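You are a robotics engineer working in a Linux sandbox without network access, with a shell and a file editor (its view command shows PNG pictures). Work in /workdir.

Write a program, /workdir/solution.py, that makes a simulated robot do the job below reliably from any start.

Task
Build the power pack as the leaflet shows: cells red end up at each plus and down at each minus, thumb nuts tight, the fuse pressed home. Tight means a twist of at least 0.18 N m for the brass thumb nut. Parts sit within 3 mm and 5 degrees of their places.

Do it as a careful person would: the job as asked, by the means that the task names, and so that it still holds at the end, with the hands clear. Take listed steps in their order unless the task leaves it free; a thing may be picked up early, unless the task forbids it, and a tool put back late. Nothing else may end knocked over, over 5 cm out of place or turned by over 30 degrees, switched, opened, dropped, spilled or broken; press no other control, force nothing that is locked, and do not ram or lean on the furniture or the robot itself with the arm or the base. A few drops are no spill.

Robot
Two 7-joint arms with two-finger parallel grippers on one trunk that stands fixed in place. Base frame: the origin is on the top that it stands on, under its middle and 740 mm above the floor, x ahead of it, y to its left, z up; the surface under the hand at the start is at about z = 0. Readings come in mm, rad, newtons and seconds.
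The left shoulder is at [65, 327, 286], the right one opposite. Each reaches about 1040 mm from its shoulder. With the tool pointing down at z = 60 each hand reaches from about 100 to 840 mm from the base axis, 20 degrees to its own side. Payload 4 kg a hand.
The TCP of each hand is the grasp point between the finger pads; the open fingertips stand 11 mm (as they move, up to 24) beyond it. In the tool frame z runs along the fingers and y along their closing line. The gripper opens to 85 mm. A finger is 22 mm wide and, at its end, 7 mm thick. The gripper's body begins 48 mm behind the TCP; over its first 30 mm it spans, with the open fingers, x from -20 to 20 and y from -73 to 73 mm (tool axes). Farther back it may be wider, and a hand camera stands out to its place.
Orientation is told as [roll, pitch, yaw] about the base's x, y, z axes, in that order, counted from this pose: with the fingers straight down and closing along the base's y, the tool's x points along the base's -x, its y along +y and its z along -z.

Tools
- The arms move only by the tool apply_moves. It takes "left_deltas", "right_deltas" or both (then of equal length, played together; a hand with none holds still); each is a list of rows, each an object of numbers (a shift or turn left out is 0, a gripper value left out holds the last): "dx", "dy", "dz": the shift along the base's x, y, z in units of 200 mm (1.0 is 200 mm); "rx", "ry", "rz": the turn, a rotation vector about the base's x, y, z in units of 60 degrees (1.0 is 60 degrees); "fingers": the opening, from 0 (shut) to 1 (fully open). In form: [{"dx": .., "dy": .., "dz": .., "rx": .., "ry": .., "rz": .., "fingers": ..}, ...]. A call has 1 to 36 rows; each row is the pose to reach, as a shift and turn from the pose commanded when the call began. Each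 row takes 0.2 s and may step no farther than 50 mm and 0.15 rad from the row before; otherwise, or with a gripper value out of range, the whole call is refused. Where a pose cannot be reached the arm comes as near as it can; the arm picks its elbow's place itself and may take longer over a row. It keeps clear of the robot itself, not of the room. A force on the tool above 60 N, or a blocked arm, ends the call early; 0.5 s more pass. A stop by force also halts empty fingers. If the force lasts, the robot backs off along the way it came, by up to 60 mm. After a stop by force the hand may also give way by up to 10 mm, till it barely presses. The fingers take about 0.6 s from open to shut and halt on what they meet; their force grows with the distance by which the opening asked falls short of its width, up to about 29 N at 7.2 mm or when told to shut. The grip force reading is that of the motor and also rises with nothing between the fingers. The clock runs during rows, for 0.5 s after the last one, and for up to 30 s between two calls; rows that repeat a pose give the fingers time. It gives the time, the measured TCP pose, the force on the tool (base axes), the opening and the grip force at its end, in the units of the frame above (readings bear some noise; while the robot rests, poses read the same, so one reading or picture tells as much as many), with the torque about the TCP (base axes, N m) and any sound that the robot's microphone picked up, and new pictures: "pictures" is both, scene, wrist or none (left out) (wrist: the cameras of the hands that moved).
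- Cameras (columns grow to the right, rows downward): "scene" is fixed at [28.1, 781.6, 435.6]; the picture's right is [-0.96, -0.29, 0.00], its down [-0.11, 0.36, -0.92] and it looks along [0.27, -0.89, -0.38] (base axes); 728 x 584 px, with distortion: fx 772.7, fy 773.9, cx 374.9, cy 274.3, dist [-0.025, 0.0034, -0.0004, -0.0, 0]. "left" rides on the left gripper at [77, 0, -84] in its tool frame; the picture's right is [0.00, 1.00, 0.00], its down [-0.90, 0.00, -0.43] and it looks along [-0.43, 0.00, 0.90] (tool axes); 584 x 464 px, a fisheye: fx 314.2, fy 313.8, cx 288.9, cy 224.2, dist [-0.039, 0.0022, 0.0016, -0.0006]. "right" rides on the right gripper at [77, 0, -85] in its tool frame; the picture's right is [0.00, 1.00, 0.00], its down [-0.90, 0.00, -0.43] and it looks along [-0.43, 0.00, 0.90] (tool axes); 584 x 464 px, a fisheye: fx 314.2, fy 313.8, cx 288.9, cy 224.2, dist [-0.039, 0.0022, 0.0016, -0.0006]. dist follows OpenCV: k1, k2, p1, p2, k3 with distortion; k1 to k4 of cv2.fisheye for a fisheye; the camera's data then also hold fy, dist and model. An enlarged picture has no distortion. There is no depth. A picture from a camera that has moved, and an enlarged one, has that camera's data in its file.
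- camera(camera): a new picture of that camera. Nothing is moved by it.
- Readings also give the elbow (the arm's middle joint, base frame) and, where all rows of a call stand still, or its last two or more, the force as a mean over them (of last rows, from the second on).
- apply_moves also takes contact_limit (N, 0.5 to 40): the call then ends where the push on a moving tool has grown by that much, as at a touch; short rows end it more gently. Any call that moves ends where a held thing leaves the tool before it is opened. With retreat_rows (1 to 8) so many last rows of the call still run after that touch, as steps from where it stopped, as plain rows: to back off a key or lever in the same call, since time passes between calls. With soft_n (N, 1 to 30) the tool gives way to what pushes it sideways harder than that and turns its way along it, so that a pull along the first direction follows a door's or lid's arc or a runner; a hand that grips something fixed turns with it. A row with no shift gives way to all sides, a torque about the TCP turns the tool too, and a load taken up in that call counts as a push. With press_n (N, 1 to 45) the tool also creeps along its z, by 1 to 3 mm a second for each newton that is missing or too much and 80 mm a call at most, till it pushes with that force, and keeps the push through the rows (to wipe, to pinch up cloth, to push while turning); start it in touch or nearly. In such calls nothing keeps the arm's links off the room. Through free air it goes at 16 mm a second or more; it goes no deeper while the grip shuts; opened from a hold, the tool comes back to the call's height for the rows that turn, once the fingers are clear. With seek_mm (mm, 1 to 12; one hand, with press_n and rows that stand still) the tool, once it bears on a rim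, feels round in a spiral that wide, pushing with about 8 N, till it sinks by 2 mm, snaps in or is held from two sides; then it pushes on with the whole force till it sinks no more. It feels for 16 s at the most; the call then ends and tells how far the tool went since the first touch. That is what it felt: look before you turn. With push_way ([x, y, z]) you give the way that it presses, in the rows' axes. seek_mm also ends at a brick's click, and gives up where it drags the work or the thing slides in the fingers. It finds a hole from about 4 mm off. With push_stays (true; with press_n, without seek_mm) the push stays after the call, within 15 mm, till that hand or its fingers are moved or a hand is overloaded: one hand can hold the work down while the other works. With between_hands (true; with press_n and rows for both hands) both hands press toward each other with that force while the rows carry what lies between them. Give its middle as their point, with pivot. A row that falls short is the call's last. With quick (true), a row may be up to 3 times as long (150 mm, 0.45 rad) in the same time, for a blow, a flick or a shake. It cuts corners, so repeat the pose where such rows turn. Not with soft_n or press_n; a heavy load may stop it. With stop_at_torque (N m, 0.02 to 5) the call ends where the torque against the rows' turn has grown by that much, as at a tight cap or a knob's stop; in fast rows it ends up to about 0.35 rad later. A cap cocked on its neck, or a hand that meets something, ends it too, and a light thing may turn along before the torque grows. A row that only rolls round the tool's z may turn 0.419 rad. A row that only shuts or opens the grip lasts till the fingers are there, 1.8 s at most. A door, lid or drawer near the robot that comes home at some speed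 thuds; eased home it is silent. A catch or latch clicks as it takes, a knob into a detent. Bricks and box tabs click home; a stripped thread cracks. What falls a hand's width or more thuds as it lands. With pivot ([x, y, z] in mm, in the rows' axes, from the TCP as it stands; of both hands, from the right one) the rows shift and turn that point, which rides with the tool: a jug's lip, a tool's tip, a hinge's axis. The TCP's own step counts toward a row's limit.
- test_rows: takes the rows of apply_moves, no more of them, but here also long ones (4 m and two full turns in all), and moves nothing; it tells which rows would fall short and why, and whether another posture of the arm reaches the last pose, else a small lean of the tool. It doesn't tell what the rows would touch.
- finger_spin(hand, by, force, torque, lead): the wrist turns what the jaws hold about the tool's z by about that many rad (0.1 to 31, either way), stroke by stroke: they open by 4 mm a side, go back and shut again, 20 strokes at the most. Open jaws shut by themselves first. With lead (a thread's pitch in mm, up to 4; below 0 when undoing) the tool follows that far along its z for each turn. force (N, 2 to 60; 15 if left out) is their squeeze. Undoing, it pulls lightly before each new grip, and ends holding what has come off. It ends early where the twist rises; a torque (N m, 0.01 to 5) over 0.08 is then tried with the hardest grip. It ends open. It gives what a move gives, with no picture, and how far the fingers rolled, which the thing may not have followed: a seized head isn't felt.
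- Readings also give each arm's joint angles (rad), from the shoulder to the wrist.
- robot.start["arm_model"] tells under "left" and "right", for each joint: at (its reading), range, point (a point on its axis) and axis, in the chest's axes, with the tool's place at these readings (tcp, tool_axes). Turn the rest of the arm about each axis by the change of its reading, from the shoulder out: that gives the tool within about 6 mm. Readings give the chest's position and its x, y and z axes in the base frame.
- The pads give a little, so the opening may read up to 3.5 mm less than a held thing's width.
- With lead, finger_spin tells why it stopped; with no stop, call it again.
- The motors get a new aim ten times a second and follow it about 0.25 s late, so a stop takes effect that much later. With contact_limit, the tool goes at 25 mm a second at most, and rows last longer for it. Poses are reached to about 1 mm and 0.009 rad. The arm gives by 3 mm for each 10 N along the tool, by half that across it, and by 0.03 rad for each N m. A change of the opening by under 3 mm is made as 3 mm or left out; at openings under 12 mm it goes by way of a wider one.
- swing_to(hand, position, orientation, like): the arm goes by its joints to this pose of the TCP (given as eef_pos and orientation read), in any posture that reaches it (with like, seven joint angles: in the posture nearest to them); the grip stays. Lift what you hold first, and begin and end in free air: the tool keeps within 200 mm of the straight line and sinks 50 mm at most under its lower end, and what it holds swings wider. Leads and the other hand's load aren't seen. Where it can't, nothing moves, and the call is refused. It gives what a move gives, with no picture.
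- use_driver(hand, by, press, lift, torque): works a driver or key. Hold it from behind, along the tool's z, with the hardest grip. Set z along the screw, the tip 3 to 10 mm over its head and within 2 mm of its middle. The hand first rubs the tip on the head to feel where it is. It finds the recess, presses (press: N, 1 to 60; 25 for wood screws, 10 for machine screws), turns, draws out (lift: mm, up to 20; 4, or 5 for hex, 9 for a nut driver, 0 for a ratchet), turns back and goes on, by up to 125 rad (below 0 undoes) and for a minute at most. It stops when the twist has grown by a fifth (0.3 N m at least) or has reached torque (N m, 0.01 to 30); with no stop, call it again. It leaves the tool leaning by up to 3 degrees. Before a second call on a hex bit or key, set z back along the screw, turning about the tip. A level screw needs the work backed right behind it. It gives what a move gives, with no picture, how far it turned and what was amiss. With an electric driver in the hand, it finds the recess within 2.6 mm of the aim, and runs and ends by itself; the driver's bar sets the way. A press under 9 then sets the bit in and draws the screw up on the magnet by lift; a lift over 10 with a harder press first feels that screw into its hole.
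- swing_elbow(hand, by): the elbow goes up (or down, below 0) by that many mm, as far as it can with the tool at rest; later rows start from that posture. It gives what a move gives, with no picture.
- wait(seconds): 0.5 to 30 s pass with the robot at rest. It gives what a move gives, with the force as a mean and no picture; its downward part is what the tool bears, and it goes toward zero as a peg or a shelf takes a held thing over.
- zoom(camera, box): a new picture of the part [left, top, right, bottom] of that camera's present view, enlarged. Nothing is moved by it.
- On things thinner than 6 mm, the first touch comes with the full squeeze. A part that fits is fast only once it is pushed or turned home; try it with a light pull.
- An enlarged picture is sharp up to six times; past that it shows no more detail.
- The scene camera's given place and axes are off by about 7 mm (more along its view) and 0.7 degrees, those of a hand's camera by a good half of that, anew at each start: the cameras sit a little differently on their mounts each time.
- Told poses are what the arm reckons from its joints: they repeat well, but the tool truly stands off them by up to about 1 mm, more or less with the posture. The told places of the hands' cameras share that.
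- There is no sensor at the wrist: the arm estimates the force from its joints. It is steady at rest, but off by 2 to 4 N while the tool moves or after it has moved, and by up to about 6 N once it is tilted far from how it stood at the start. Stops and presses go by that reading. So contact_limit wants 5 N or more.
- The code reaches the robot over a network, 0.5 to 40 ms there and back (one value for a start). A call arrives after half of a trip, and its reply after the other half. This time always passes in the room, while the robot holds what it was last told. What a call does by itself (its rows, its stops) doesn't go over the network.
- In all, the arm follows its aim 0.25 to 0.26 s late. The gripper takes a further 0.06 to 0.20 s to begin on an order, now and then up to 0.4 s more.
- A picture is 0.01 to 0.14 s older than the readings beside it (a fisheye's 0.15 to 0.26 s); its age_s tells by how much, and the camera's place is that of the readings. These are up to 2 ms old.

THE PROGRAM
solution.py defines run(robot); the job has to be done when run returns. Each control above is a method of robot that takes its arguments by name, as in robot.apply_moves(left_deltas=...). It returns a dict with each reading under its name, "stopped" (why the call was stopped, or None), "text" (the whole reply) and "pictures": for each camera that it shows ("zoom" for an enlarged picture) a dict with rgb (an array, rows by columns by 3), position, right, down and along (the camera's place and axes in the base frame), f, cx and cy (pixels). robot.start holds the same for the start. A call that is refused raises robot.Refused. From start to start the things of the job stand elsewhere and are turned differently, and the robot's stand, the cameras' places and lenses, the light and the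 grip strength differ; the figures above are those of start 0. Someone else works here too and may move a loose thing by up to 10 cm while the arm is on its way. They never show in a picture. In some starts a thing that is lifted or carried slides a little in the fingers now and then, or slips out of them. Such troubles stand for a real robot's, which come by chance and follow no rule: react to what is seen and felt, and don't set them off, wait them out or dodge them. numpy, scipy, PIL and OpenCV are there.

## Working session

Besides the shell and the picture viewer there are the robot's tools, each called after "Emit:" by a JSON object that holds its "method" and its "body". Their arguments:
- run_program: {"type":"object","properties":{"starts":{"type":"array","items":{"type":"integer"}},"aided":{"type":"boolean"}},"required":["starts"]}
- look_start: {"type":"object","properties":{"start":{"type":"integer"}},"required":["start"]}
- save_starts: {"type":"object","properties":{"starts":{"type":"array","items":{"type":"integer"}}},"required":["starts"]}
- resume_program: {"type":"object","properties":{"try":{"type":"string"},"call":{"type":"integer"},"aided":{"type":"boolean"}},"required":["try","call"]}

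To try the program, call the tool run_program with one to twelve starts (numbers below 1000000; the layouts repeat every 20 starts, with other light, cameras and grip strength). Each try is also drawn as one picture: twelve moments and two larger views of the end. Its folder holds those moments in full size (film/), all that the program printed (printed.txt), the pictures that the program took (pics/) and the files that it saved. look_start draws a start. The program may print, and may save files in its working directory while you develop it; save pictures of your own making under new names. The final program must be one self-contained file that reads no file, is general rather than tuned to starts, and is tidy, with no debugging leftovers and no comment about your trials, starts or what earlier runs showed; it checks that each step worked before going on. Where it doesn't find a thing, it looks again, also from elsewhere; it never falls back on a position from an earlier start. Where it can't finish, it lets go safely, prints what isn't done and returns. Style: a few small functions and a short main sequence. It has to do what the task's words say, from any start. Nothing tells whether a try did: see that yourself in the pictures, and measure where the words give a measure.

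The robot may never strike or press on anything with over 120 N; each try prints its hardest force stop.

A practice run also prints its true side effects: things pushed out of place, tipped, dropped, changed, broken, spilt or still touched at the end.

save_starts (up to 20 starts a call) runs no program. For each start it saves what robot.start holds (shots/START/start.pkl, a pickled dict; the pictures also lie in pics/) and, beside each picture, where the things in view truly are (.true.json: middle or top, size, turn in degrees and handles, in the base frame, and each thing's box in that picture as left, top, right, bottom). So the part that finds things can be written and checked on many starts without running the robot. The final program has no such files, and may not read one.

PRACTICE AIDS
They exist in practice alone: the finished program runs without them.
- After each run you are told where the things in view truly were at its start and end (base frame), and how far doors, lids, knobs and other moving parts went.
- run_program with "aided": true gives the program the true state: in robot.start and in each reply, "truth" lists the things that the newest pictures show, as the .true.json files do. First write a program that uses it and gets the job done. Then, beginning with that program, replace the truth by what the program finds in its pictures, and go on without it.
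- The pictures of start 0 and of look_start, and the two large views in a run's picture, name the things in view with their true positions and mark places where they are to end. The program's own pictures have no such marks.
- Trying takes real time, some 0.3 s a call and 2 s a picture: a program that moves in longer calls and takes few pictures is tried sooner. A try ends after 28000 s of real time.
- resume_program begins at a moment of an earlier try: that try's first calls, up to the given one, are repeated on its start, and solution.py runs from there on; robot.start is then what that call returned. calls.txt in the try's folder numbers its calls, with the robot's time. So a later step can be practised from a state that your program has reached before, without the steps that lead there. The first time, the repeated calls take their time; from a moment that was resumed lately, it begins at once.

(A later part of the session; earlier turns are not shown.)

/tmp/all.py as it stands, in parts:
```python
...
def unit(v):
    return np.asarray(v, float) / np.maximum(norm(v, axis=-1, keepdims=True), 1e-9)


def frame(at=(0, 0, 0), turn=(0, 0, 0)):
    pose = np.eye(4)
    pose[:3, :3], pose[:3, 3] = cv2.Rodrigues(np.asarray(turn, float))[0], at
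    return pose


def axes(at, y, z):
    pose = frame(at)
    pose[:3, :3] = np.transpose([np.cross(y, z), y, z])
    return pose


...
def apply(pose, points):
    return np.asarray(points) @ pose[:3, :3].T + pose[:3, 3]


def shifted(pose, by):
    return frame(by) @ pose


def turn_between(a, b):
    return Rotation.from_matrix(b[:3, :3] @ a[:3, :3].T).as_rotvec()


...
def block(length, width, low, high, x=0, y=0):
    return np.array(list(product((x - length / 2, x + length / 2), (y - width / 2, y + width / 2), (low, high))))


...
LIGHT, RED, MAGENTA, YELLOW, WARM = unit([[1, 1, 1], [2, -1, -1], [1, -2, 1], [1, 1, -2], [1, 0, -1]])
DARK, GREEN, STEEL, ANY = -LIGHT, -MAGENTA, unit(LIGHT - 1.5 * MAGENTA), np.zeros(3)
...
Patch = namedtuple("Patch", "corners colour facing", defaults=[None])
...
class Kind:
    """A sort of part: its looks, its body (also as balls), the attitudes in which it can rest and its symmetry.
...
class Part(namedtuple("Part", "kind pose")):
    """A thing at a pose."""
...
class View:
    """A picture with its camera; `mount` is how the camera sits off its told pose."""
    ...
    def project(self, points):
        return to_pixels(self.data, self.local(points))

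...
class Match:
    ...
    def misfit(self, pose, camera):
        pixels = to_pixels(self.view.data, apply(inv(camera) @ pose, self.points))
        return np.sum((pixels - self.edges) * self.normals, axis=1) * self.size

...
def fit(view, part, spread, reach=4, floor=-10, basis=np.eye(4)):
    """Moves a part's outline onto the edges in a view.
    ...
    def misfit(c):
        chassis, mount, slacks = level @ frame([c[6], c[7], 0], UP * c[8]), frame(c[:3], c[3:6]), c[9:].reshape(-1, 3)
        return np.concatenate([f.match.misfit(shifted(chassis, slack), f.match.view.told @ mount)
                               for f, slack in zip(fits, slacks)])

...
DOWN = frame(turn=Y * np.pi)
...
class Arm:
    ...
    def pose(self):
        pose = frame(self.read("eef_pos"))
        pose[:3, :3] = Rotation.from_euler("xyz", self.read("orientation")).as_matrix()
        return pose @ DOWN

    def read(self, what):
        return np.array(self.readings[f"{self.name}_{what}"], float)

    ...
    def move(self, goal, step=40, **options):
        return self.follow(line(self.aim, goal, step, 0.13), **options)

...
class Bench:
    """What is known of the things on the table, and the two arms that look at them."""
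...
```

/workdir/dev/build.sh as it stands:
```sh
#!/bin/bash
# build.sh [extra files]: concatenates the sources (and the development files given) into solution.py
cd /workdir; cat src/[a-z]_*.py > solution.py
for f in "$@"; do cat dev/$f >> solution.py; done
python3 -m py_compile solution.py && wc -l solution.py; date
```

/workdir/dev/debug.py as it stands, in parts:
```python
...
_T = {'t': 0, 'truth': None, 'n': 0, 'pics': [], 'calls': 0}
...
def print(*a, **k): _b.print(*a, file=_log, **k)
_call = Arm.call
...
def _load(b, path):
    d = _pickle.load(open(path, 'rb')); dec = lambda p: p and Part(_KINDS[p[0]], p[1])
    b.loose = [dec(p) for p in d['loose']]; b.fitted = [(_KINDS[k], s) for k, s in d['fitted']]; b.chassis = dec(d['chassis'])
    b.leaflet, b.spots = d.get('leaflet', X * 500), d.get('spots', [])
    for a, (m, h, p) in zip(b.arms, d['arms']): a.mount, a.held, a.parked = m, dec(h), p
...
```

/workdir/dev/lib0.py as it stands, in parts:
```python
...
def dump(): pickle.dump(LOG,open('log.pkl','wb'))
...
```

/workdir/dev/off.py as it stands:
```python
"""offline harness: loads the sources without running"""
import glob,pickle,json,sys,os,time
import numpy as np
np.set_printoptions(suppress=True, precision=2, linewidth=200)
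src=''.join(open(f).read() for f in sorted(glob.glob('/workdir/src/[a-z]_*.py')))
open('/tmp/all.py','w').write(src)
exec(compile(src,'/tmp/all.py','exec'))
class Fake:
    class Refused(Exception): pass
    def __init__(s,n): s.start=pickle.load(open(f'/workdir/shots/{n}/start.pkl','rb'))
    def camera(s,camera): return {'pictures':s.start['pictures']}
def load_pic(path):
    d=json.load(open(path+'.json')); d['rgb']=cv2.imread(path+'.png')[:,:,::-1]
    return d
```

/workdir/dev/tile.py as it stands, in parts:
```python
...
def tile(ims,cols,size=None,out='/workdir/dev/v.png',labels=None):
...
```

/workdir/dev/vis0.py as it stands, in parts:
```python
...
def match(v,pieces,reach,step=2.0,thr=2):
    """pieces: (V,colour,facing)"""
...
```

```bash
cd /workdir && cat > dev/held_data.py <<'EOF'
"""collects the in-hand pictures of earlier tries with the poses that were logged"""
exec(open('/workdir/dev/off.py').read())
import re
def vec(s): return np.array(s.split(),float)
def collect(folder,name,width):
    L=open(folder+'/log.txt').read().split('\n'); pics=[]
    for j in sorted(glob.glob(folder+'/pics/*_zoom.json'),key=lambda p:int(os.path.basename(p).split('_')[0])):
        d=json.load(open(j)); pics.append((j[:-5],np.array(d['position']),d['f']))
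    st=pickle.load(open(folder+'/step01.pkl','rb')); mounts={'l':st['arms'][0][0],'r':st['arms'][1][0]}
    out=[]; last=None; used=-1; fresh=False; grasp=None; lastw=0
    for l in L:
        m=re.match(r'\s*#(\d+) [\d.]+ ([lr]) \w+ .*p\[([^]]*)\] o\[([^]]*)\].* w([\d.]+)/',l)
        if m:
            P=frame(vec(m[3])); P[:3,:3]=Rotation.from_euler('xyz',vec(m[4]),degrees=True).as_matrix(); P=P@DOWN
            last=(m[2],P,float(m[5]),int(m[1])); fresh=True
        m=re.match(r'\s*fit(\d+) '+name+r' s=([\d.]+) at\[([^]]*)\] d\[([^]]*)\] turn\[([^]]*)\] z\[([^]]*)\]',l)
        if m and fresh and abs(last[2]-width)<1.2 and norm(vec(m[3])-last[1][:3,3])<60:
            fresh=False; cam=apply(last[1],[77,0,-84.5])
            c=[(i,p) for i,p in enumerate(pics) if i>used and norm(p[1]-cam)<3]
            if not c: continue
            c=[x for x in c if x[0]<=c[0][0]+2]; i,p=max(c,key=lambda x:x[1][2]) if name!='thumb nut' else c[-1]; used=i
            z=unit(vec(m[6])); y=last[1][:3,1]; y=unit(y-z*(y@z))
            out.append(dict(pic=p[0],arm=last[0],tool=last[1],pose=axes(vec(m[3]),y,z),mount=mounts[last[0]],call=last[3],fit=int(m[1]),score=float(m[2]),run=os.path.basename(folder)))
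    return out
if __name__=='__main__':
    D=[e for f in sorted(glob.glob('/workdir/runs/030_*'))+sorted(glob.glob('/workdir/runs/028_*')) for e in collect(f,'fuse',29.2)]
    pickle.dump(D,open('/workdir/dev/fuse_held.pkl','wb'))
    for k,e in enumerate(D):
        h=inv(e['tool'])@e['pose']; print(k,e['run'],e['call'],e['arm'],e['score'],h[:3,3],round(np.degrees(np.arctan2(h[0,2],h[2,2])),1),os.path.basename(e['pic']))
EOF
python3 dev/held_data.py | cut -c1-90
```

```text
0 030_start40 575 l 0.44 [ 0.51 -0.65 20.19] 90.1 632_zoom
1 030_start40 650 l 0.9 [-9.    0.92 25.26] -139.2 709_zoom
2 030_start40 653 l 0.73 [-10.6    1.39  23.89] -135.3 714_zoom
3 030_start41 609 l 0.73 [-2.84  0.7  22.22] -94.6 667_zoom
4 030_start41 627 l 0.79 [-8.93 -0.26 25.95] -133.7 686_zoom
5 030_start41 630 l 0.8 [-10.65   0.08  25.3 ] -132.5 691_zoom
6 030_start43 621 l 0.74 [-2.74  0.61 25.92] -82.3 679_zoom
7 030_start43 639 r 0.56 [-4.07  0.64 20.69] -126.2 698_zoom
8 030_start43 658 r 0.67 [-4.56  1.34 20.69] -133.9 717_zoom
9 030_start43 661 r 0.47 [-4.47  0.23 20.5 ] -134.0 722_zoom
10 030_start43 674 r 0.29 [-9.04 -0.85 23.56] -143.1 735_zoom
11 030_start43 687 r 0.27 [-9.85 -0.68 20.6 ] -138.9 749_zoom
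12 030_start43 715 r 0.7 [-4.72  1.61 21.79] -134.0 775_zoom
13 030_start43 718 r 0.41 [-5.24  1.51 21.52] -133.7 780_zoom
14 030_start43 731 r 0.28 [-9.43 -0.79 25.07] -141.8 793_zoom
15 030_start43 744 r 0.43 [-11.5   -0.84  20.78] -140.2 807_zoom
16 030_start43 793 r 0.7 [-5.51 -0.99 22.21] -134.5 854_zoom
17 030_start43 796 r 0.49 [-4.38 -1.61 22.52] -134.1 860_zoom
18 030_start43 809 r 0.4 [-7.39  1.53 24.38] -137.1 873_zoom
19 030_start45 633 r 0.72 [ 3.87 -0.54 25.38] 131.4 692_zoom
20 030_start45 636 r 0.72 [ 3.56 -1.36 25.86] 130.7 697_zoom
21 030_start47 621 l 0.44 [-7.3   0.21 20.77] -140.6 680_zoom
22 030_start47 624 l 0.37 [-10.77  -1.29  25.96] -130.9 686_zoom
23 030_start47 652 l 0.43 [-6.48  0.44 24.34] -132.8 712_zoom
24 030_start47 655 l 0.83 [-9.58  1.74 26.77] -131.3 717_zoom
25 030_start49 649 l 0.81 [-1.23  5.53 21.54] -115.9 709_zoom
26 030_start49 667 l 0.24 [-10.32   0.95  25.13] -138.8 727_zoom
27 030_start49 670 l 0.71 [-8.99 -0.33 26.26] -133.1 732_zoom
28 030_start50 579 l 0.69 [ 0.55  1.11 20.02] -90.0 637_zoom
29 030_start50 597 l 0.61 [-7.81 -0.14 23.14] -140.5 656_zoom
30 030_start50 600 l 0.81 [-9.48  1.22 23.7 ] -137.9 661_zoom
31 030_start50 613 l 0.85 [-10.17   0.88  21.85] -136.5 674_zoom
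32 030_start50 626 l 0.89 [-10.91   1.07  21.54] -137.1 687_zoom
33 030_start50 654 l 0.69 [-6.98 -0.96 21.22] -135.8 714_zoom
34 030_start50 657 l 0.5 [-8.7  -1.66 21.21] -135.1 719_zoom
35 030_start50 670 l 0.81 [-10.2    0.94  20.86] -136.0 732_zoom
36 030_start56 587 l 0.77 [ 2.62 -3.39 22.77] 43.4 644_zoom
37 030_start56 605 l 0.55 [-5.16 -0.93 21.44] -133.8 663_zoom
38 030_start56 608 l 0.38 [-10.01  -1.69  24.54] -139.7 668_zoom
39 030_start56 621 l 0.89 [-8.96  1.39 20.72] -135.2 681_zoom
40 028_start44 661 l 0.75 [-9.85 -0.06 25.53] -137.8 718_zoom
41 028_start44 664 l 0.45 [-11.07   0.12  28.14] -137.1 723_zoom
42 028_start45 660 r 0.48 [ 4.18 -0.02 25.19] 131.1 718_zoom
43 028_start45 663 r 0.43 [ 1.55 -0.29 29.76] 128.8 723_zoom
44 028_start46 663 l 0.59 [ 0.5  -0.04 19.45] -179.9 720_zoom
45 028_start46 666 l 0.55 [ 1.21 -0.2  19.7 ] 179.8 725_zoom
46 028_start55 671 l 0.53 [-0.01 -0.   19.28] 179.3 730_zoom
47 028_start55 674 l 0.67 [-2.11 -0.65 21.96] -177.7 735_zoom
48 028_start58 592 l 0.46 [-0.35 -0.09 21.21] -80.0 650_zoom
49 028_start58 622 r 0.87 [-5.97 -0.29 21.67] -134.9 680_zoom
50 028_start58 625 r 0.86 [-6.05 -0.59 24.1 ] -133.7 685_zoom
```

```bash
cd /workdir && python3 - <<'EOF'
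import pickle,cv2,sys
sys.path.insert(0,'dev'); from tile import tile
D=pickle.load(open('dev/fuse_held.pkl','rb'))
ks=[1,4,8,19,28,37,44,49]
tile([cv2.imread(D[k]['pic']+'.png') for k in ks],4,420,labels=ks)
print(cv2.imread(D[1]['pic']+'.png').shape)
EOF
```

```text
(584, 584, 3)
```

View /workdir/dev/v.png

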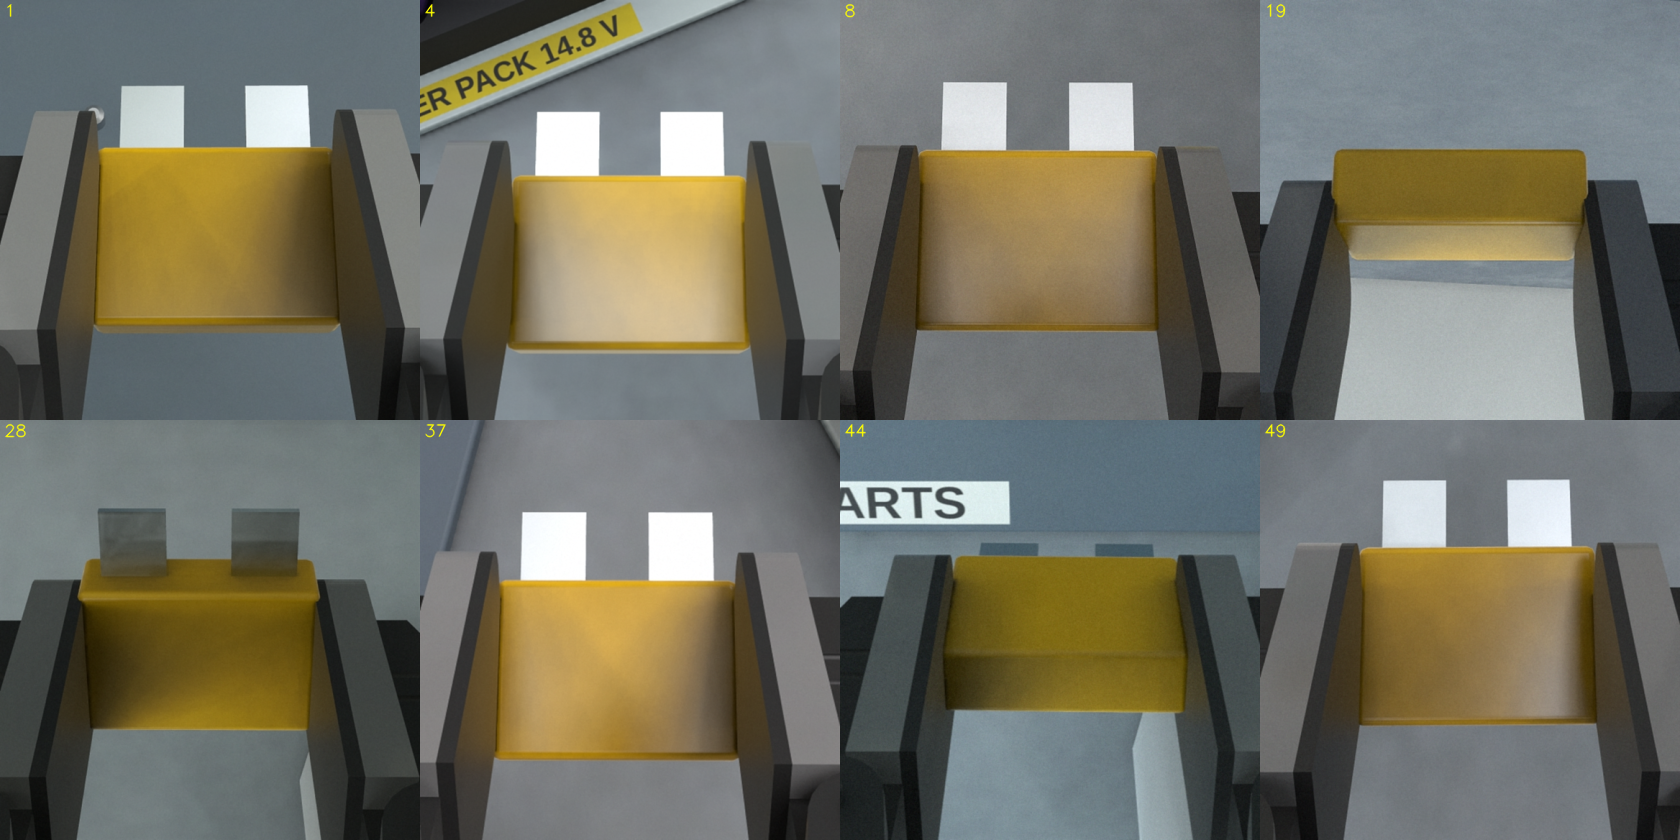

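```bash
cd /workdir && cat > dev/fuse_geo.py <<'EOF'
exec(open('/workdir/dev/off.py').read())
from scipy.optimize import least_squares
D=pickle.load(open('dev/fuse_held.pkl','rb'))
def model(p,W=29.2):
    T,H,c,bi,bo,bl=p
    body=np.vstack([block(T,W-2*c,-H/2+c,H/2-c),block(T-2*c,W,-H/2+c,H/2-c),block(T-2*c,W-2*c,-H/2,H/2)])
    blades=[block(0.8,bo-bi,-H/2-bl,-H/2-.1,0,s*(bo+bi)/2) for s in(-1,1)]
    return Kind('fuse',[Patch(body,YELLOW),*[Patch(b,ANY) for b in blades]],np.vstack([body,*blades]),solids=[block(T,W,-H/2,H/2)])
def best(e,kind):
    v=e['view']; tool=e['tool']; g=[Part(kind,shifted(e['pose'],tool[:3,1]*dy)) for dy in(0,1.5,-1.5,3,-3)]
    f=max((fit(v,x,(4,1.5,4,.01,.1,.01),r,basis=tool) for x in g for r in (1.4,3)),key=lambda f:f.score); return f
p=np.array([8.9,21,0.7,4.05,12.15,9.0])
for e in D: e['view']=View(load_pic(e['pic']),e['mount'])
for it in range(3):
    kind=model(p); F=[best(e,kind) for e in D]
    for e,f in zip(D,F): e['pose']=f.part.pose
    print('scores',np.round([f.score for f in F],2))
    good=[(e,f) for e,f in zip(D,F) if f.score>0.7]
    # residual of each measured edge point against the projected outline of the model
    def res(x):
        k=model(x[:6]); out=[]
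        for i,(e,f) in enumerate(good):
            c=x[6+4*i:10+4*i]; B=e['tool'][:3,:3]
            P=frame(f.part.at+B@c[:3],B[:,1]*c[3]/20)@shifted(f.part.pose,-f.part.at); v=e['view']
            hulls=[cv2.convexHull(v.project(apply(P,q.corners)).astype(np.float32)*16) for q in k.patches]
            if 'own' not in e or e['it']!=it:
                m=f.match; ok=abs(m.misfit(f.part.pose,v.pose))<0.4; e['pts']=m.edges[ok]; e['it']=it
                e['own']=[int(np.argmin([abs(cv2.pointPolygonTest(h,(float(u[0]*16),float(u[1]*16)),True)) for h in hulls])) for u in e['pts']]
            out+=[cv2.pointPolygonTest(hulls[o],(float(u[0]*16),float(u[1]*16)),True)/16*f.match.size for o,u in zip(e['own'],e['pts'])]
            out+=list(c*0.02)
        return np.array(out)
    x0=np.r_[p,np.zeros(4*len(good))]
    from scipy.sparse import lil_matrix
    r0=res(x0); S=lil_matrix((len(r0),len(x0)),dtype=int); S[:,:6]=1; a=0
    for i,(e,f) in enumerate(good): n=len(e['pts'])+4; S[a:a+n,6+4*i:10+4*i]=1; a+=n
    r=least_squares(lambda x:res(x-100),x0+100,jac_sparsity=S,diff_step=2e-4,loss='soft_l1',f_scale=0.08,max_nfev=15); p=r.x[:6]-100
    print(it,len(good),p,'rms',np.median(abs(r.fun)))
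for e in D: del e['view']
pickle.dump(D,open('dev/fuse_held2.pkl','wb'))
for k,(e,f) in enumerate(zip(D,F)):
    h=inv(e['tool'])@e['pose']; print(k,e['run'][4:],e['call'],e['arm'],round(f.score,2),h[:3,3],round(np.degrees(np.arctan2(h[0,2],h[2,2])),1))
EOF
time python3 dev/fuse_geo.py
```

```text
scores [0.75 0.94 0.71 0.68 0.81 0.84 0.71 0.85 0.78 0.53 0.73 0.65 0.82 0.52 0.74 0.67 0.76 0.68 0.83 0.91 0.76 0.8  0.71 0.8  0.85 0.49 0.81 0.76 0.72 0.75 0.89 0.88 0.87 0.69 0.89 0.88 0.3  0.69 0.82
 0.88 0.9  0.64 0.82 0.7  0.85 0.77 0.75 0.93 0.72 0.72 0.97]
0 39 [ 8.54 21.18  0.37  4.06 12.3   9.03] rms 0.036012951352015106
scores [0.8  0.89 0.76 0.74 0.81 0.82 0.81 0.91 0.95 0.62 0.78 0.68 0.89 0.68 0.77 0.69 0.8  0.76 0.85 0.88 0.71 0.82 0.73 0.83 0.88 0.59 0.88 0.77 0.78 0.8  0.88 0.87 0.84 0.77 0.88 0.85 0.32 0.78 0.99
 0.88 0.88 0.69 0.78 0.69 0.85 0.86 0.82 0.93 0.74 0.92 0.98]
1 43 [ 8.54 21.23  0.31  4.07 12.33  9.05] rms 0.03828653113202207
scores [0.79 0.9  0.74 0.81 0.79 0.81 0.81 0.9  0.95 0.66 0.69 0.69 0.92 0.7  0.71 0.69 0.8  0.84 0.86 0.87 0.76 0.84 0.7  0.82 0.89 0.61 0.89 0.74 0.81 0.81 0.89 0.87 0.83 0.79 0.88 0.87 0.31 0.83 0.98
 0.89 0.86 0.71 0.81 0.71 0.84 0.84 0.8  0.91 0.77 0.91 0.99]
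2 43 [ 8.6  21.25  0.3   4.08 12.35  9.08] rms 0.038462822466228896
0 start40 575 l 0.79 [-0.77  1.77 21.9 ] 88.8
1 start40 650 l 0.9 [-9.57  0.9  25.78] -136.4
2 start40 653 l 0.74 [-11.54   1.42  24.74] -137.2
3 start41 609 l 0.81 [-3.38  0.71 22.89] -93.1
4 start41 627 l 0.79 [-10.28  -0.24  27.81] -131.3
5 start41 630 l 0.81 [-11.53   0.08  26.48] -129.7
6 start43 621 l 0.81 [-3.12  0.62 26.32] -82.2
7 start43 639 r 0.9 [-6.98  1.48 24.02] -129.2
8 start43 658 r 0.95 [-6.68  1.34 23.84] -128.9
9 start43 661 r 0.66 [-6.64 -0.3  23.93] -125.3
10 start43 674 r 0.69 [-10.35  -0.82  22.64] -135.5
11 start43 687 r 0.69 [-14.96  -0.69  20.6 ] -129.3
12 start43 715 r 0.92 [-6.9   1.61 24.87] -129.0
13 start43 718 r 0.7 [-7.59 -0.45 24.87] -129.0
14 start43 731 r 0.71 [-11.51  -0.79  23.7 ] -137.1
15 start43 744 r 0.69 [-14.08  -0.93  23.33] -128.6
16 start43 793 r 0.8 [-7.41 -0.94 24.85] -130.1
17 start43 796 r 0.84 [-7.28  1.31 26.3 ] -135.6
18 start43 809 r 0.86 [-8.95  1.56 24.54] -131.8
19 start45 633 r 0.87 [ 1.76 -1.19 28.55] 130.2
20 start45 636 r 0.76 [ 3.62 -1.56 25.76] 131.0
21 start47 621 l 0.84 [-8.84 -1.56 22.84] -138.4
22 start47 624 l 0.7 [-10.71   1.9   26.04] -124.4
23 start47 652 l 0.82 [-8.14  2.07 26.64] -131.3
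24 start47 655 l 0.89 [-11.06   1.64  28.98] -128.7
25 start49 649 l 0.61 [-4.64  5.67 27.28] -127.4
26 start49 667 l 0.89 [-8.1   0.83 27.28] -138.8
27 start49 670 l 0.74 [-10.67  -0.26  29.04] -125.6
28 start50 579 l 0.81 [-0.67  1.16 21.65] -91.4
29 start50 597 l 0.81 [-9.76 -0.44 25.65] -140.6
30 start50 600 l 0.89 [-9.91  1.22 24.37] -130.7
31 start50 613 l 0.87 [-11.1    0.87  23.04] -132.5
32 start50 626 l 0.83 [-11.67   1.06  22.42] -133.7
33 start50 654 l 0.79 [-9.32 -0.99 24.5 ] -130.8
34 start50 657 l 0.88 [-10.56   1.06  23.77] -130.8
35 start50 670 l 0.87 [-11.58   1.05  22.66] -132.5
36 start56 587 l 0.31 [ 1.81 -4.36 19.07] -31.8
37 start56 605 l 0.83 [-7.5  -1.72 24.71] -129.4
38 start56 608 l 0.98 [-9.69  1.63 24.4 ] -128.8
39 start56 621 l 0.89 [-10.5    1.27  22.75] -131.5
40 start44 661 l 0.86 [-10.85  -0.    26.73] -134.9
41 start44 664 l 0.71 [-11.     1.68  28.57] -125.1
42 start45 660 r 0.81 [ 2.43 -1.28 27.85] 130.4
43 start45 663 r 0.71 [ 1.07 -2.18 30.47] 128.9
44 start46 663 l 0.84 [ 0.83 -1.19 19.08] 179.5
45 start46 666 l 0.84 [-0.94 -1.15 22.59] -178.4
46 start55 671 l 0.8 [-3.16 -0.69 23.36] -177.2
47 start55 674 l 0.91 [-3.02 -0.88 23.14] -177.4
48 start58 592 l 0.77 [-2.94  1.42 24.85] -82.8
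49 start58 622 r 0.91 [-8.35 -0.34 25.  ] -129.5
50 start58 625 r 0.99 [-8.48 -0.58 27.56] -128.9
real	0m16.193s
user	0m16.190s
sys	0m0.160s
```

```bash
cd /workdir && cat > /tmp/t2.py <<'EOF'
exec(open('/workdir/dev/off.py').read())
D=pickle.load(open('dev/fuse_held2.pkl','rb'))
for k,e in list(enumerate(D))[6:40]:
    d=json.load(open(e['pic']+'.json')); v=axes(d['position'],unit(d['down']),unit(d['along']))
    rel=inv(e['tool'])@v
    print(k,e['run'][4:],e['call'],rel[:3,3],'right axis',rel[:3,0]*1000, 'along',rel[:3,2]*1000,[x for x in d if x not in('position','down','along','right')] if k==6 else '')
print(d)
EOF
python3 /tmp/t2.py | cut -c1-260 | sed -n '1,14p;24,40p'
```

```text
6 start43 621 [ 77.97   0.63 -84.73] right axis [   0.14 1000.     -1.16] along [-428.51    1.11  903.54] ['f', 'cx', 'cy', 'age_s']
7 start43 639 [ 76.44   1.26 -84.44] right axis [   1.11 1000.      0.49] along [-428.89    0.03  903.36] 
8 start43 658 [ 76.21   1.36 -84.79] right axis [   1.42 1000.      2.67] along [-427.87   -1.8   903.84] 
9 start43 661 [ 76.07  -0.52 -83.97] right axis [  -1.4  1000.     -1.32] along [-431.08    0.59  902.31] 
10 start43 674 [ 76.35  -1.   -83.72] right axis [   0.41 1000.     -1.25] along [-430.38    1.31  902.65] 
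11 start43 687 [ 75.79  -0.96 -84.15] right axis [  -0.6  1000.     -1.88] along [-430.32    1.44  902.67] 
12 start43 715 [ 76.57   1.51 -84.2 ] right axis [   1.37 1000.      1.9 ] along [-428.2    -1.13  903.68] 
13 start43 718 [ 76.16  -0.79 -83.66] right axis [  -1.22 1000.     -1.74] along [-431.75    1.04  901.99] 
14 start43 731 [ 75.95  -0.73 -83.86] right axis [  -1.04 1000.     -0.06] along [-428.79   -0.39  903.41] 
15 start43 744 [ 76.    -1.05 -83.71] right axis [  -0.48 1000.     -1.28] along [-429.8     0.95  902.92] 
16 start43 793 [ 76.1   -1.18 -84.49] right axis [   0.83 1000.     -0.29] along [-431.22    0.62  902.25] 
17 start43 796 [ 76.28   1.06 -83.76] right axis [ -3.95 999.98  -3.97] along [-427.56    1.9   903.99] 
18 start43 809 [ 76.45   1.33 -83.92] right axis [   0.82 1000.     -0.08] along [-428.53    0.42  903.53] 
19 start45 633 [ 76.5   -0.94 -83.01] right axis [  -0.94 1000.      1.22] along [-430.76   -1.51  902.47] 
29 start50 597 [ 77.4   -0.91 -83.98] right axis [ -1.37 999.99  -3.92] along [-428.81    2.95  903.39] 
30 start50 600 [ 77.     1.49 -84.84] right axis [  -2.41 1000.      0.66] along [-431.31   -1.64  902.2 ] 
31 start50 613 [ 76.43   1.07 -85.12] right axis [  -1.7  1000.      0.86] along [-429.32   -1.5   903.15] 
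32 start50 626 [ 76.45   1.42 -85.38] right axis [  -2.34 1000.      1.37] along [-428.81   -2.24  903.39] 
33 start50 654 [ 77.25  -0.97 -83.81] right axis [  -0.95 1000.     -0.77] along [-428.93    0.29  903.34] 
34 start50 657 [ 76.34   1.18 -84.84] right axis [  -1.84 1000.     -0.17] along [-429.79   -0.64  902.93] 
35 start50 670 [ 76.53   1.38 -85.07] right axis [  -1.89 1000.      1.67] along [-430.37   -2.32  902.65] 
36 start56 587 [ 75.6    1.02 -84.74] right axis [   0.79 1000.      0.49] along [-431.33   -0.11  902.19] 
37 start56 605 [ 78.36  -1.89 -84.32] right axis [   1.34 1000.     -1.76] along [-430.28    2.17  902.69] 
38 start56 608 [ 77.05   1.82 -85.7 ] right axis [  -0.18 1000.      0.41] along [-431.7    -0.45  902.02] 
39 start56 621 [ 77.07   1.33 -86.09] right axis [  -0.16 1000.     -0.31] along [-430.19    0.21  902.74] 
{'position': [253.3, -140.2, 161.4], 'right': [-0.7562, -0.6544, -0.0061], 'down': [-0.2549, 0.2859, 0.9237], 'along': [-0.6027, 0.7001, -0.383], 'f': 1615.8, 'cx': 254.6, 'cy': -50.0, 'age_s': 0.219}
```

```bash
cd /workdir && cat > dev/exp12.py <<'EOF'

def run(robot):
    bench = Bench(robot); _load(bench, '/workdir/runs/031_start50/held.pkl')
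    arm = bench.busy_arm; _T['all'] = 1
    def show(tag):
        d = inv(arm.aim) @ arm.pose
        print(tag, 'off', arm.pose[:3, 3] - arm.aim[:3, 3], turn_between(arm.aim, arm.pose) * 1000)
    def probe():
        show('end ')
        for i in range(3):
            _call(arm, 'wait', seconds=0.5); show('wait')
    _T['all'] = 0
    home = arm.aim
    for by, step in (((0, 0, 60), 15), ((0, 0, 0), 40), ((80, -120, 20), 42), ((0, 0, 0), 42), ((0, 0, -15), 8), ((3, 0, -15), 8)):
        arm.move(shifted(home, by), step); probe()
EOF
dev/build.sh debug.py exp12.py
```

```text
1378 solution.py
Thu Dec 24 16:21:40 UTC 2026
```

Emit:
{"method": "resume_program", "body": {"try": "031_start50", "call": 621}}

```text
start 50: the program ran to its end; ended at 1328 s after 26 calls; force stops 0; side effects: pp fuse is still touched; picture: runs/033_start50/film.png
truly, at the start (base frame, mm): power pack chassis middle [219.0, -20.0, 45.0], turned 63.0 degrees; pack cell middle [251.0, 285.0, 41.0], turned -87.0 degrees; pack cell middle [255.0, 216.0, 41.0], turned -87.0 degrees; pack cell middle [301.0, 288.0, 41.0], turned -87.0 degrees; pack cell middle [305.0, 218.0, 41.0], turned -87.0 degrees; pack cell middle [351.0, 291.0, 41.0], turned -87.0 degrees; pack cell middle [355.0, 221.0, 41.0], turned -87.0 degrees; pack cell middle [401.0, 293.0, 41.0], turned -87.0 degrees; pack cell middle [404.0, 223.0, 41.0], turned -87.0 degrees; contact plate middle [430.0, -266.0, 28.0], turned -90.0 degrees; spacer tube middle [335.0, -216.0, 42.0], turned -90.0 degrees; spacer tube middle [335.0, -316.0, 42.0], turned -90.0 degrees; brass thumb nut middle [191.0, -172.0, 16.0], turned 114.0 degrees; brass thumb nut middle [205.0, -362.0, 16.0], turned 9.0 degrees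; yellow fuse middle [197.0, -254.0, 13.0], turned -90.0 degrees; power pack leaflet middle [607.0, 50.0, 133.0], turned -92.0 degrees
truly, at the end (base frame, mm): power pack chassis middle [218.0, -22.0, 45.0], turned 61.0 degrees; pack cell middle [208.0, -3.0, 40.0], turned -86.0 degrees; pack cell middle [252.0, 2.0, 40.0], turned 32.0 degrees; pack cell middle [220.0, 20.0, 40.0], turned -85.0 degrees; pack cell middle [195.0, -24.0, 40.0], turned -129.0 degrees; pack cell middle [215.0, -64.0, 40.0], turned -102.0 degrees; pack cell middle [240.0, -20.0, 40.0], turned -68.0 degrees; pack cell middle [227.0, -42.0, 40.0], turned 164.0 degrees; pack cell middle [183.0, -46.0, 40.0], turned 4.0 degrees; contact plate middle [218.0, -21.0, 81.0], turned -120.0 degrees; spacer tube middle [251.0, 37.0, 38.0], turned -90.0 degrees; spacer tube middle [185.0, -81.0, 38.0], turned -77.0 degrees; brass thumb nut middle [251.0, 37.0, 84.0], turned 88.0 degrees; brass thumb nut middle [185.0, -81.0, 84.0], turned -31.0 degrees; yellow fuse middle [221.0, -25.0, 119.0], turned -120.0 degrees; pack parts board middle [335.0, -266.0, 14.0], turned -90.0 degrees
```

```bash
cd /workdir; cut -c1-100 runs/033_start50/log.txt; grep -n "def measure_held" -A8 src_028/f_bench.py
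```

```text
  #3 1304.7 l apply n5  p[234.8 -33.4 208.2] o[  0.1 -44.5 149.7] F[ 1.4 -0.7 -1.8] M[0.04 0.34 0.02
end  off [0.  0.6 0. ] [-0.22  2.45  1.4 ]
wait off [0.  0.7 0.1] [1.01 1.73 0.  ]
wait off [0.  0.7 0.1] [1.01 1.73 0.  ]
wait off [0.1 0.7 0.1] [1.01 1.73 0.  ]
  #4 1308.7 l apply n2  p[235.  -33.6 147.1] o[  0.  -44.5 149.7] F[-0.8  0.8 -1.4] M[-0.05  0.16 -0
end  off [ 0.2  0.4 -1.1] [1.01 1.73 0.  ]
wait off [ 0.   0.4 -0.3] [1.01 1.73 0.  ]
wait off [ 0.   0.4 -0.3] [1.01 1.73 0.  ]
wait off [ 0.   0.4 -0.3] [1.01 1.73 0.  ]
  #5 1313.1 l apply n4  p[ 291.6 -118.3  162.3] o[  0.  -44.3 150.2] F[ 0.5  1.2 -3.8] M[-0.03  0.48
end  off [0. 0. 0.] [0. 0. 0.]
wait off [0.1 0.  0.2] [-1.24  0.71  1.4 ]
wait off [0.  0.  0.1] [-1.24  0.71  1.4 ]
wait off [0.  0.  0.1] [-1.24  0.71  1.4 ]
  #6 1317.3 l apply n3  p[235.1 -34.4 149.1] o[  0.1 -43.9 149.7] F[-0.5  0.2 -1.7] M[-0.03  0.19 -0
end  off [ 0.3 -0.4  0.9] [-5.16 -7.41  0.7 ]
wait off [ 0.  -0.3  0.6] [-3.53 -6.04  0.  ]
wait off [ 0.  -0.3  0.6] [-3.53 -6.04  0.  ]
wait off [ 0.  -0.3  0.6] [-3.53 -6.04  0.  ]
  #7 1321.3 l apply n2  p[235.2 -34.6 133.1] o[  0.  -44.1 149.7] F[-1.3  0.2 -2.9] M[ 0.09  0.23 -0
end  off [ 0.4 -0.6 -0.1] [-2.52 -4.32  0.  ]
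wait off [ 0.5 -0.8  0.3] [-3.53 -6.04  0.  ]
wait off [ 0.5 -0.8  0.3] [-3.53 -6.04  0.  ]
wait off [ 0.5 -0.8  0.3] [-3.53 -6.04  0.  ]
  #8 1325.2 l apply n1  p[238.4 -34.3 133.4] o[  0.  -44.  149.7] F[-1.8 -0.4 -3.5] M[ 0.15  0.16 -0
end  off [ 0.6 -0.3  0.2] [-3.53 -6.04  0.  ]
wait off [ 0.3 -0.3  0.3] [-3.53 -6.04  0.  ]
wait off [ 0.3 -0.3  0.3] [-3.53 -6.04  0.  ]
wait off [ 0.3 -0.3  0.3] [-3.53 -6.04  0.  ]
149:    def measure_held(self, arm):
150-        tool, kind = arm.pose, arm.held.kind
151-        part = Part(kind, tool @ arm.held.pose)
152-        guesses = around(part, 6, tool @ frame(turn=X * np.pi / 2))
153-        found = search(arm.zoom(part.body, 10), guesses, 0.65, IN_HAND, 4, basis=tool)
154-        if found.score < 0.5 or not arm.holds(kind):
155-            raise Again(f"the {kind.name} is not in the fingers as it was")
156-        arm.held = Part(kind, inv(tool) @ found.part.pose)
157-
```

```bash
cd /workdir; wc -l src/*; cat dev/build.sh; cat src/a_shapes.py
```

```text
  209 src/a_shapes.py
  170 src/b_vision.py
   76 src/c_find.py
  221 src/d_arm.py
   99 src/e_plan.py
  191 src/f_bench.py
  287 src/g_job.py
 1253 total
#!/bin/bash
# build.sh [extra files]: concatenates the sources (and the development files given) into solution.py
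cd /workdir; cat src/[a-z]_*.py > solution.py
for f in "$@"; do cat dev/$f >> solution.py; done
python3 -m py_compile solution.py && wc -l solution.py; date
"""Builds the power pack: cells, spacers, contact plate, thumb nuts, fuse.

Each part is found with the hand cameras, measured by fitting its outline to an
enlarged picture, measured again in the fingers and then set on its seat.
Lengths are in mm, angles in rad, and a pose is a 4 x 4 matrix.
"""
from collections import namedtuple
from contextlib import suppress
from itertools import product

import cv2
import numpy as np
from numpy.linalg import inv, norm
from scipy import ndimage
from scipy.spatial.transform import Rotation


    """A step went wrong; it can be tried anew after another look."""


# ---------------------------------------------------------------- geometry

X, Y, UP = np.eye(3)


def unit(v):
    return np.asarray(v, float) / np.maximum(norm(v, axis=-1, keepdims=True), 1e-9)


def frame(at=(0, 0, 0), turn=(0, 0, 0)):
    pose = np.eye(4)
    pose[:3, :3], pose[:3, 3] = cv2.Rodrigues(np.asarray(turn, float))[0], at
    return pose


def axes(at, y, z):
    pose = frame(at)
    pose[:3, :3] = np.transpose([np.cross(y, z), y, z])
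    return pose


def spin(angle):
    return frame(turn=UP * angle)


def spins(count, span=2 * np.pi):
    return [spin(span * i / count) for i in range(count)]


def apply(pose, points):
    return np.asarray(points) @ pose[:3, :3].T + pose[:3, 3]


def shifted(pose, by):
    return frame(by) @ pose


def turn_between(a, b):
    return Rotation.from_matrix(b[:3, :3] @ a[:3, :3].T).as_rotvec()


def apart(a, b):
    return norm(a[:3, 3] - b[:3, 3])


def angle_between(u, v):
    return np.arctan2(norm(np.cross(u, v)), u @ v)


def ring(size, z, x=0, y=0, corners=24):
    a = np.arange(corners) * 2 * np.pi / corners
    return np.c_[x + size / 2 * np.cos(a), y + size / 2 * np.sin(a), np.full(corners, z)]


def rod(size, low, high, x=0, y=0, corners=24):
    return np.vstack([ring(size, z, x, y, corners) for z in (low, high)])


def block(length, width, low, high, x=0, y=0):
    return np.array(list(product((x - length / 2, x + length / 2), (y - width / 2, y + width / 2), (low, high))))


def bounds(points):
    return points.min(0), points.max(0)


# ---------------------------------------------------------------- the parts

LIGHT, RED, MAGENTA, YELLOW, WARM = unit([[1, 1, 1], [2, -1, -1], [1, -2, 1], [1, 1, -2], [1, 0, -1]])
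DARK, GREEN, STEEL, ANY = -LIGHT, -MAGENTA, unit(LIGHT - 1.5 * MAGENTA), np.zeros(3)

# A convex patch whose outline shows in a picture: its corners, the colour in which it differs
# from what is around it, and the way that it must face the camera (longer: from more sides).
Patch = namedtuple("Patch", "corners colour facing", defaults=[None])
ABOVE = UP * 4
COLUMNS, ROWS, STUDS = (-37.5, -12.5, 12.5, 37.5), (-18, 18), (-68, 68)
BOARD_TOP, BLOCK_TOP, PLATE_TOP, STUD_TOP, LEAFLET_WIDTH = 8, 27, 76.8, 89.4, 420
STANDING, FLIPPED = np.eye(4), frame(turn=X * np.pi)


class Kind:
    """A sort of part: its looks, its body (also as balls), the attitudes in which it can rest and its symmetry.

    The fingers take it by `hold`, and where it stands they go `depth` below the top of that. A holder may hide
    `sunk` of its foot, and its own `solids` hide what lies behind them.
    """

    def __init__(self, name, patches, body, balls=(), rests=(), symmetry=1, hold=None, depth=0, sunk=-9, solids=()):
        self.name, self.patches, self.body, self.depth, self.sunk = name, patches, body, depth, sunk
        self.balls, self.width, self.turns = np.array(balls, float), np.ptp(body[:, 1]), spins(symmetry)
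        self.hold, self.solids = body if hold is None else hold, [bounds(solid) for solid in solids]
        self.rests = [shifted(rest, -UP * apply(rest, body)[:, 2].min()) for rest in rests]


def lying(count, span=2 * np.pi):
    return [turn @ frame(turn=Y * np.pi / 2) for turn in spins(count, span)]


def stick(radius, low, high, x=0):
    return [(x, 0, z, radius) for z in np.linspace(low + radius, high - radius, int((high - low) / radius))]


def slab(length, width, z, radius, step):
    xs, ys = (np.linspace(radius - s / 2, s / 2 - radius, int(s / step) + 1) for s in (length, width))
    return [(x, y, z, radius) for x in xs for y in ys]


CELL_BODY = np.vstack([rod(18.3, -31.5, 31.5), rod(16.3, -32.5, 32.5)])
CELL = Kind("cell", [
    Patch(CELL_BODY, MAGENTA), Patch(np.vstack([rod(18.15, 24.5, 31.5), ring(16.2, 32.5)]), WARM),
    Patch(ring(7.6, 32.7), STEEL, ABOVE), Patch(ring(13.35, -32.7), STEEL, -ABOVE),
], CELL_BODY, stick(9, -32.5, 32.5), [STANDING, FLIPPED] + lying(24), symmetry=24, depth=18, sunk=17)

TUBE = Kind("spacer tube", [
    Patch(rod(14, -34.3, 34.3), ANY), Patch(ring(6, 33), DARK, UP * 1.5), Patch(ring(6, -33), DARK, -UP * 1.5),
], rod(14, -34.3, 34.3), stick(7, -34.3, 34.3), [STANDING] + lying(12, np.pi), symmetry=24, depth=18)

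FUSE_HOLDER, TERMINALS = block(34, 11.5, 0, 10), [block(14, 14, 0, 12, x) for x in (-39, 39)]
PLATE = Kind("contact plate", [
    Patch(block(160, 56, -4, 0), GREEN),
    Patch(TERMINALS[0], RED), Patch(TERMINALS[1], MAGENTA), Patch(FUSE_HOLDER, MAGENTA),
    *[Patch(ring(7, 0, x), MAGENTA, UP * 1.5) for x in STUDS],
    *[Patch(block(42.2, 12, 0.1, 0.1, x, y), MAGENTA, ABOVE) for x in (-25, 25) for y in (-19, 19)],
], np.vstack([block(160, 56, -4, 0), *TERMINALS]), slab(160, 56, -2, 3, 9) + slab(92, 14, 5, 7, 12), spins(72),
    hold=FUSE_HOLDER, depth=8.5, solids=[FUSE_HOLDER, *TERMINALS])

NUT_DISC = np.vstack([rod(26, -5.6, 4.8, corners=14), rod(25.4, -6, 5.2, corners=14)])
NUT = Kind("thumb nut", [
    Patch(NUT_DISC, YELLOW),
    Patch(ring(25.4, 5.2, corners=14), ANY, ABOVE), Patch(ring(7, 5.2, corners=14), DARK, ABOVE),
], np.vstack([NUT_DISC, ring(12, -9.7)]), [(*p, 6) for p in ring(15, 0, corners=8)], [STANDING],
    symmetry=14, hold=NUT_DISC, depth=8)

FUSE_BODY, FUSE_BLADES = block(8.5, 29, -10.3, 10.3), [block(1, 8, -19.6, -10.4, 0, y) for y in (-8, 8)]
FUSE = Kind("fuse", [
    Patch(FUSE_BODY, YELLOW), *[Patch(blade, ANY) for blade in FUSE_BLADES],
], np.vstack([FUSE_BODY, *FUSE_BLADES]), [(0, y, z, 4.5) for y in (-10, -3, 3, 10) for z in (-15, -7, 0, 6)],
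    spins(12, np.pi) + lying(24), symmetry=2, depth=14, sunk=10, solids=[FUSE_BODY])

CHASSIS = Kind("chassis", [
    Patch(block(104, 64, 4, BLOCK_TOP), DARK), Patch(block(169.2, 89, 4, 4), ANY),
    *[Patch(block(20.1, 12, BLOCK_TOP, BLOCK_TOP, x), c, ABOVE) for x, c in zip(COLUMNS, (RED, LIGHT) * 2)],
    *[Patch(ring(10, 7.8, x, y, 12), LIGHT, UP * 1.03) for x in COLUMNS for y in ROWS],
    *[Patch(ring(2.9, STUD_TOP, x, 0, 12), LIGHT, UP * 1.3) for x in STUDS],
], block(170, 90, 0, 4), slab(170, 90, 0, 4, 9) + slab(104, 64, 18, 9, 12)
    + stick(3, 0, STUD_TOP, -68) + stick(3, 0, STUD_TOP, 68), spins(72))

STUD_TIPS = Kind("studs", [
    *[Patch(np.vstack([rod(5, PLATE_TOP + 1, STUD_TOP - 1.2, x, 0, 12), ring(2.9, STUD_TOP, x, 0, 12)]), MAGENTA)
      for x in STUDS],
], block(141, 5, PLATE_TOP, STUD_TOP))


class Part(namedtuple("Part", "kind pose")):
    """A thing at a pose."""

    @property
    def at(self):
        return self.pose[:3, 3]

    @property
    def body(self):
        return apply(self.pose, self.kind.body)

    @property
    def balls(self):
        return np.c_[apply(self.pose, self.kind.balls[:, :3]), self.kind.balls[:, 3]]

    @property
    def low(self):
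        return self.body[:, 2].min()

    @property
    def top(self):
        return self.body[:, 2].max()

    @property
    def span(self):
        """Its width between the fingers, if its pose is told in the tool's frame."""
        return np.ptp(apply(self.pose, self.kind.hold)[:, 1])

    @property
    def upright(self):
        return abs(self.pose[2, 2]) > 0.85

    @property
    def floor(self):
        return self.low + self.kind.sunk if self.upright else -9
```

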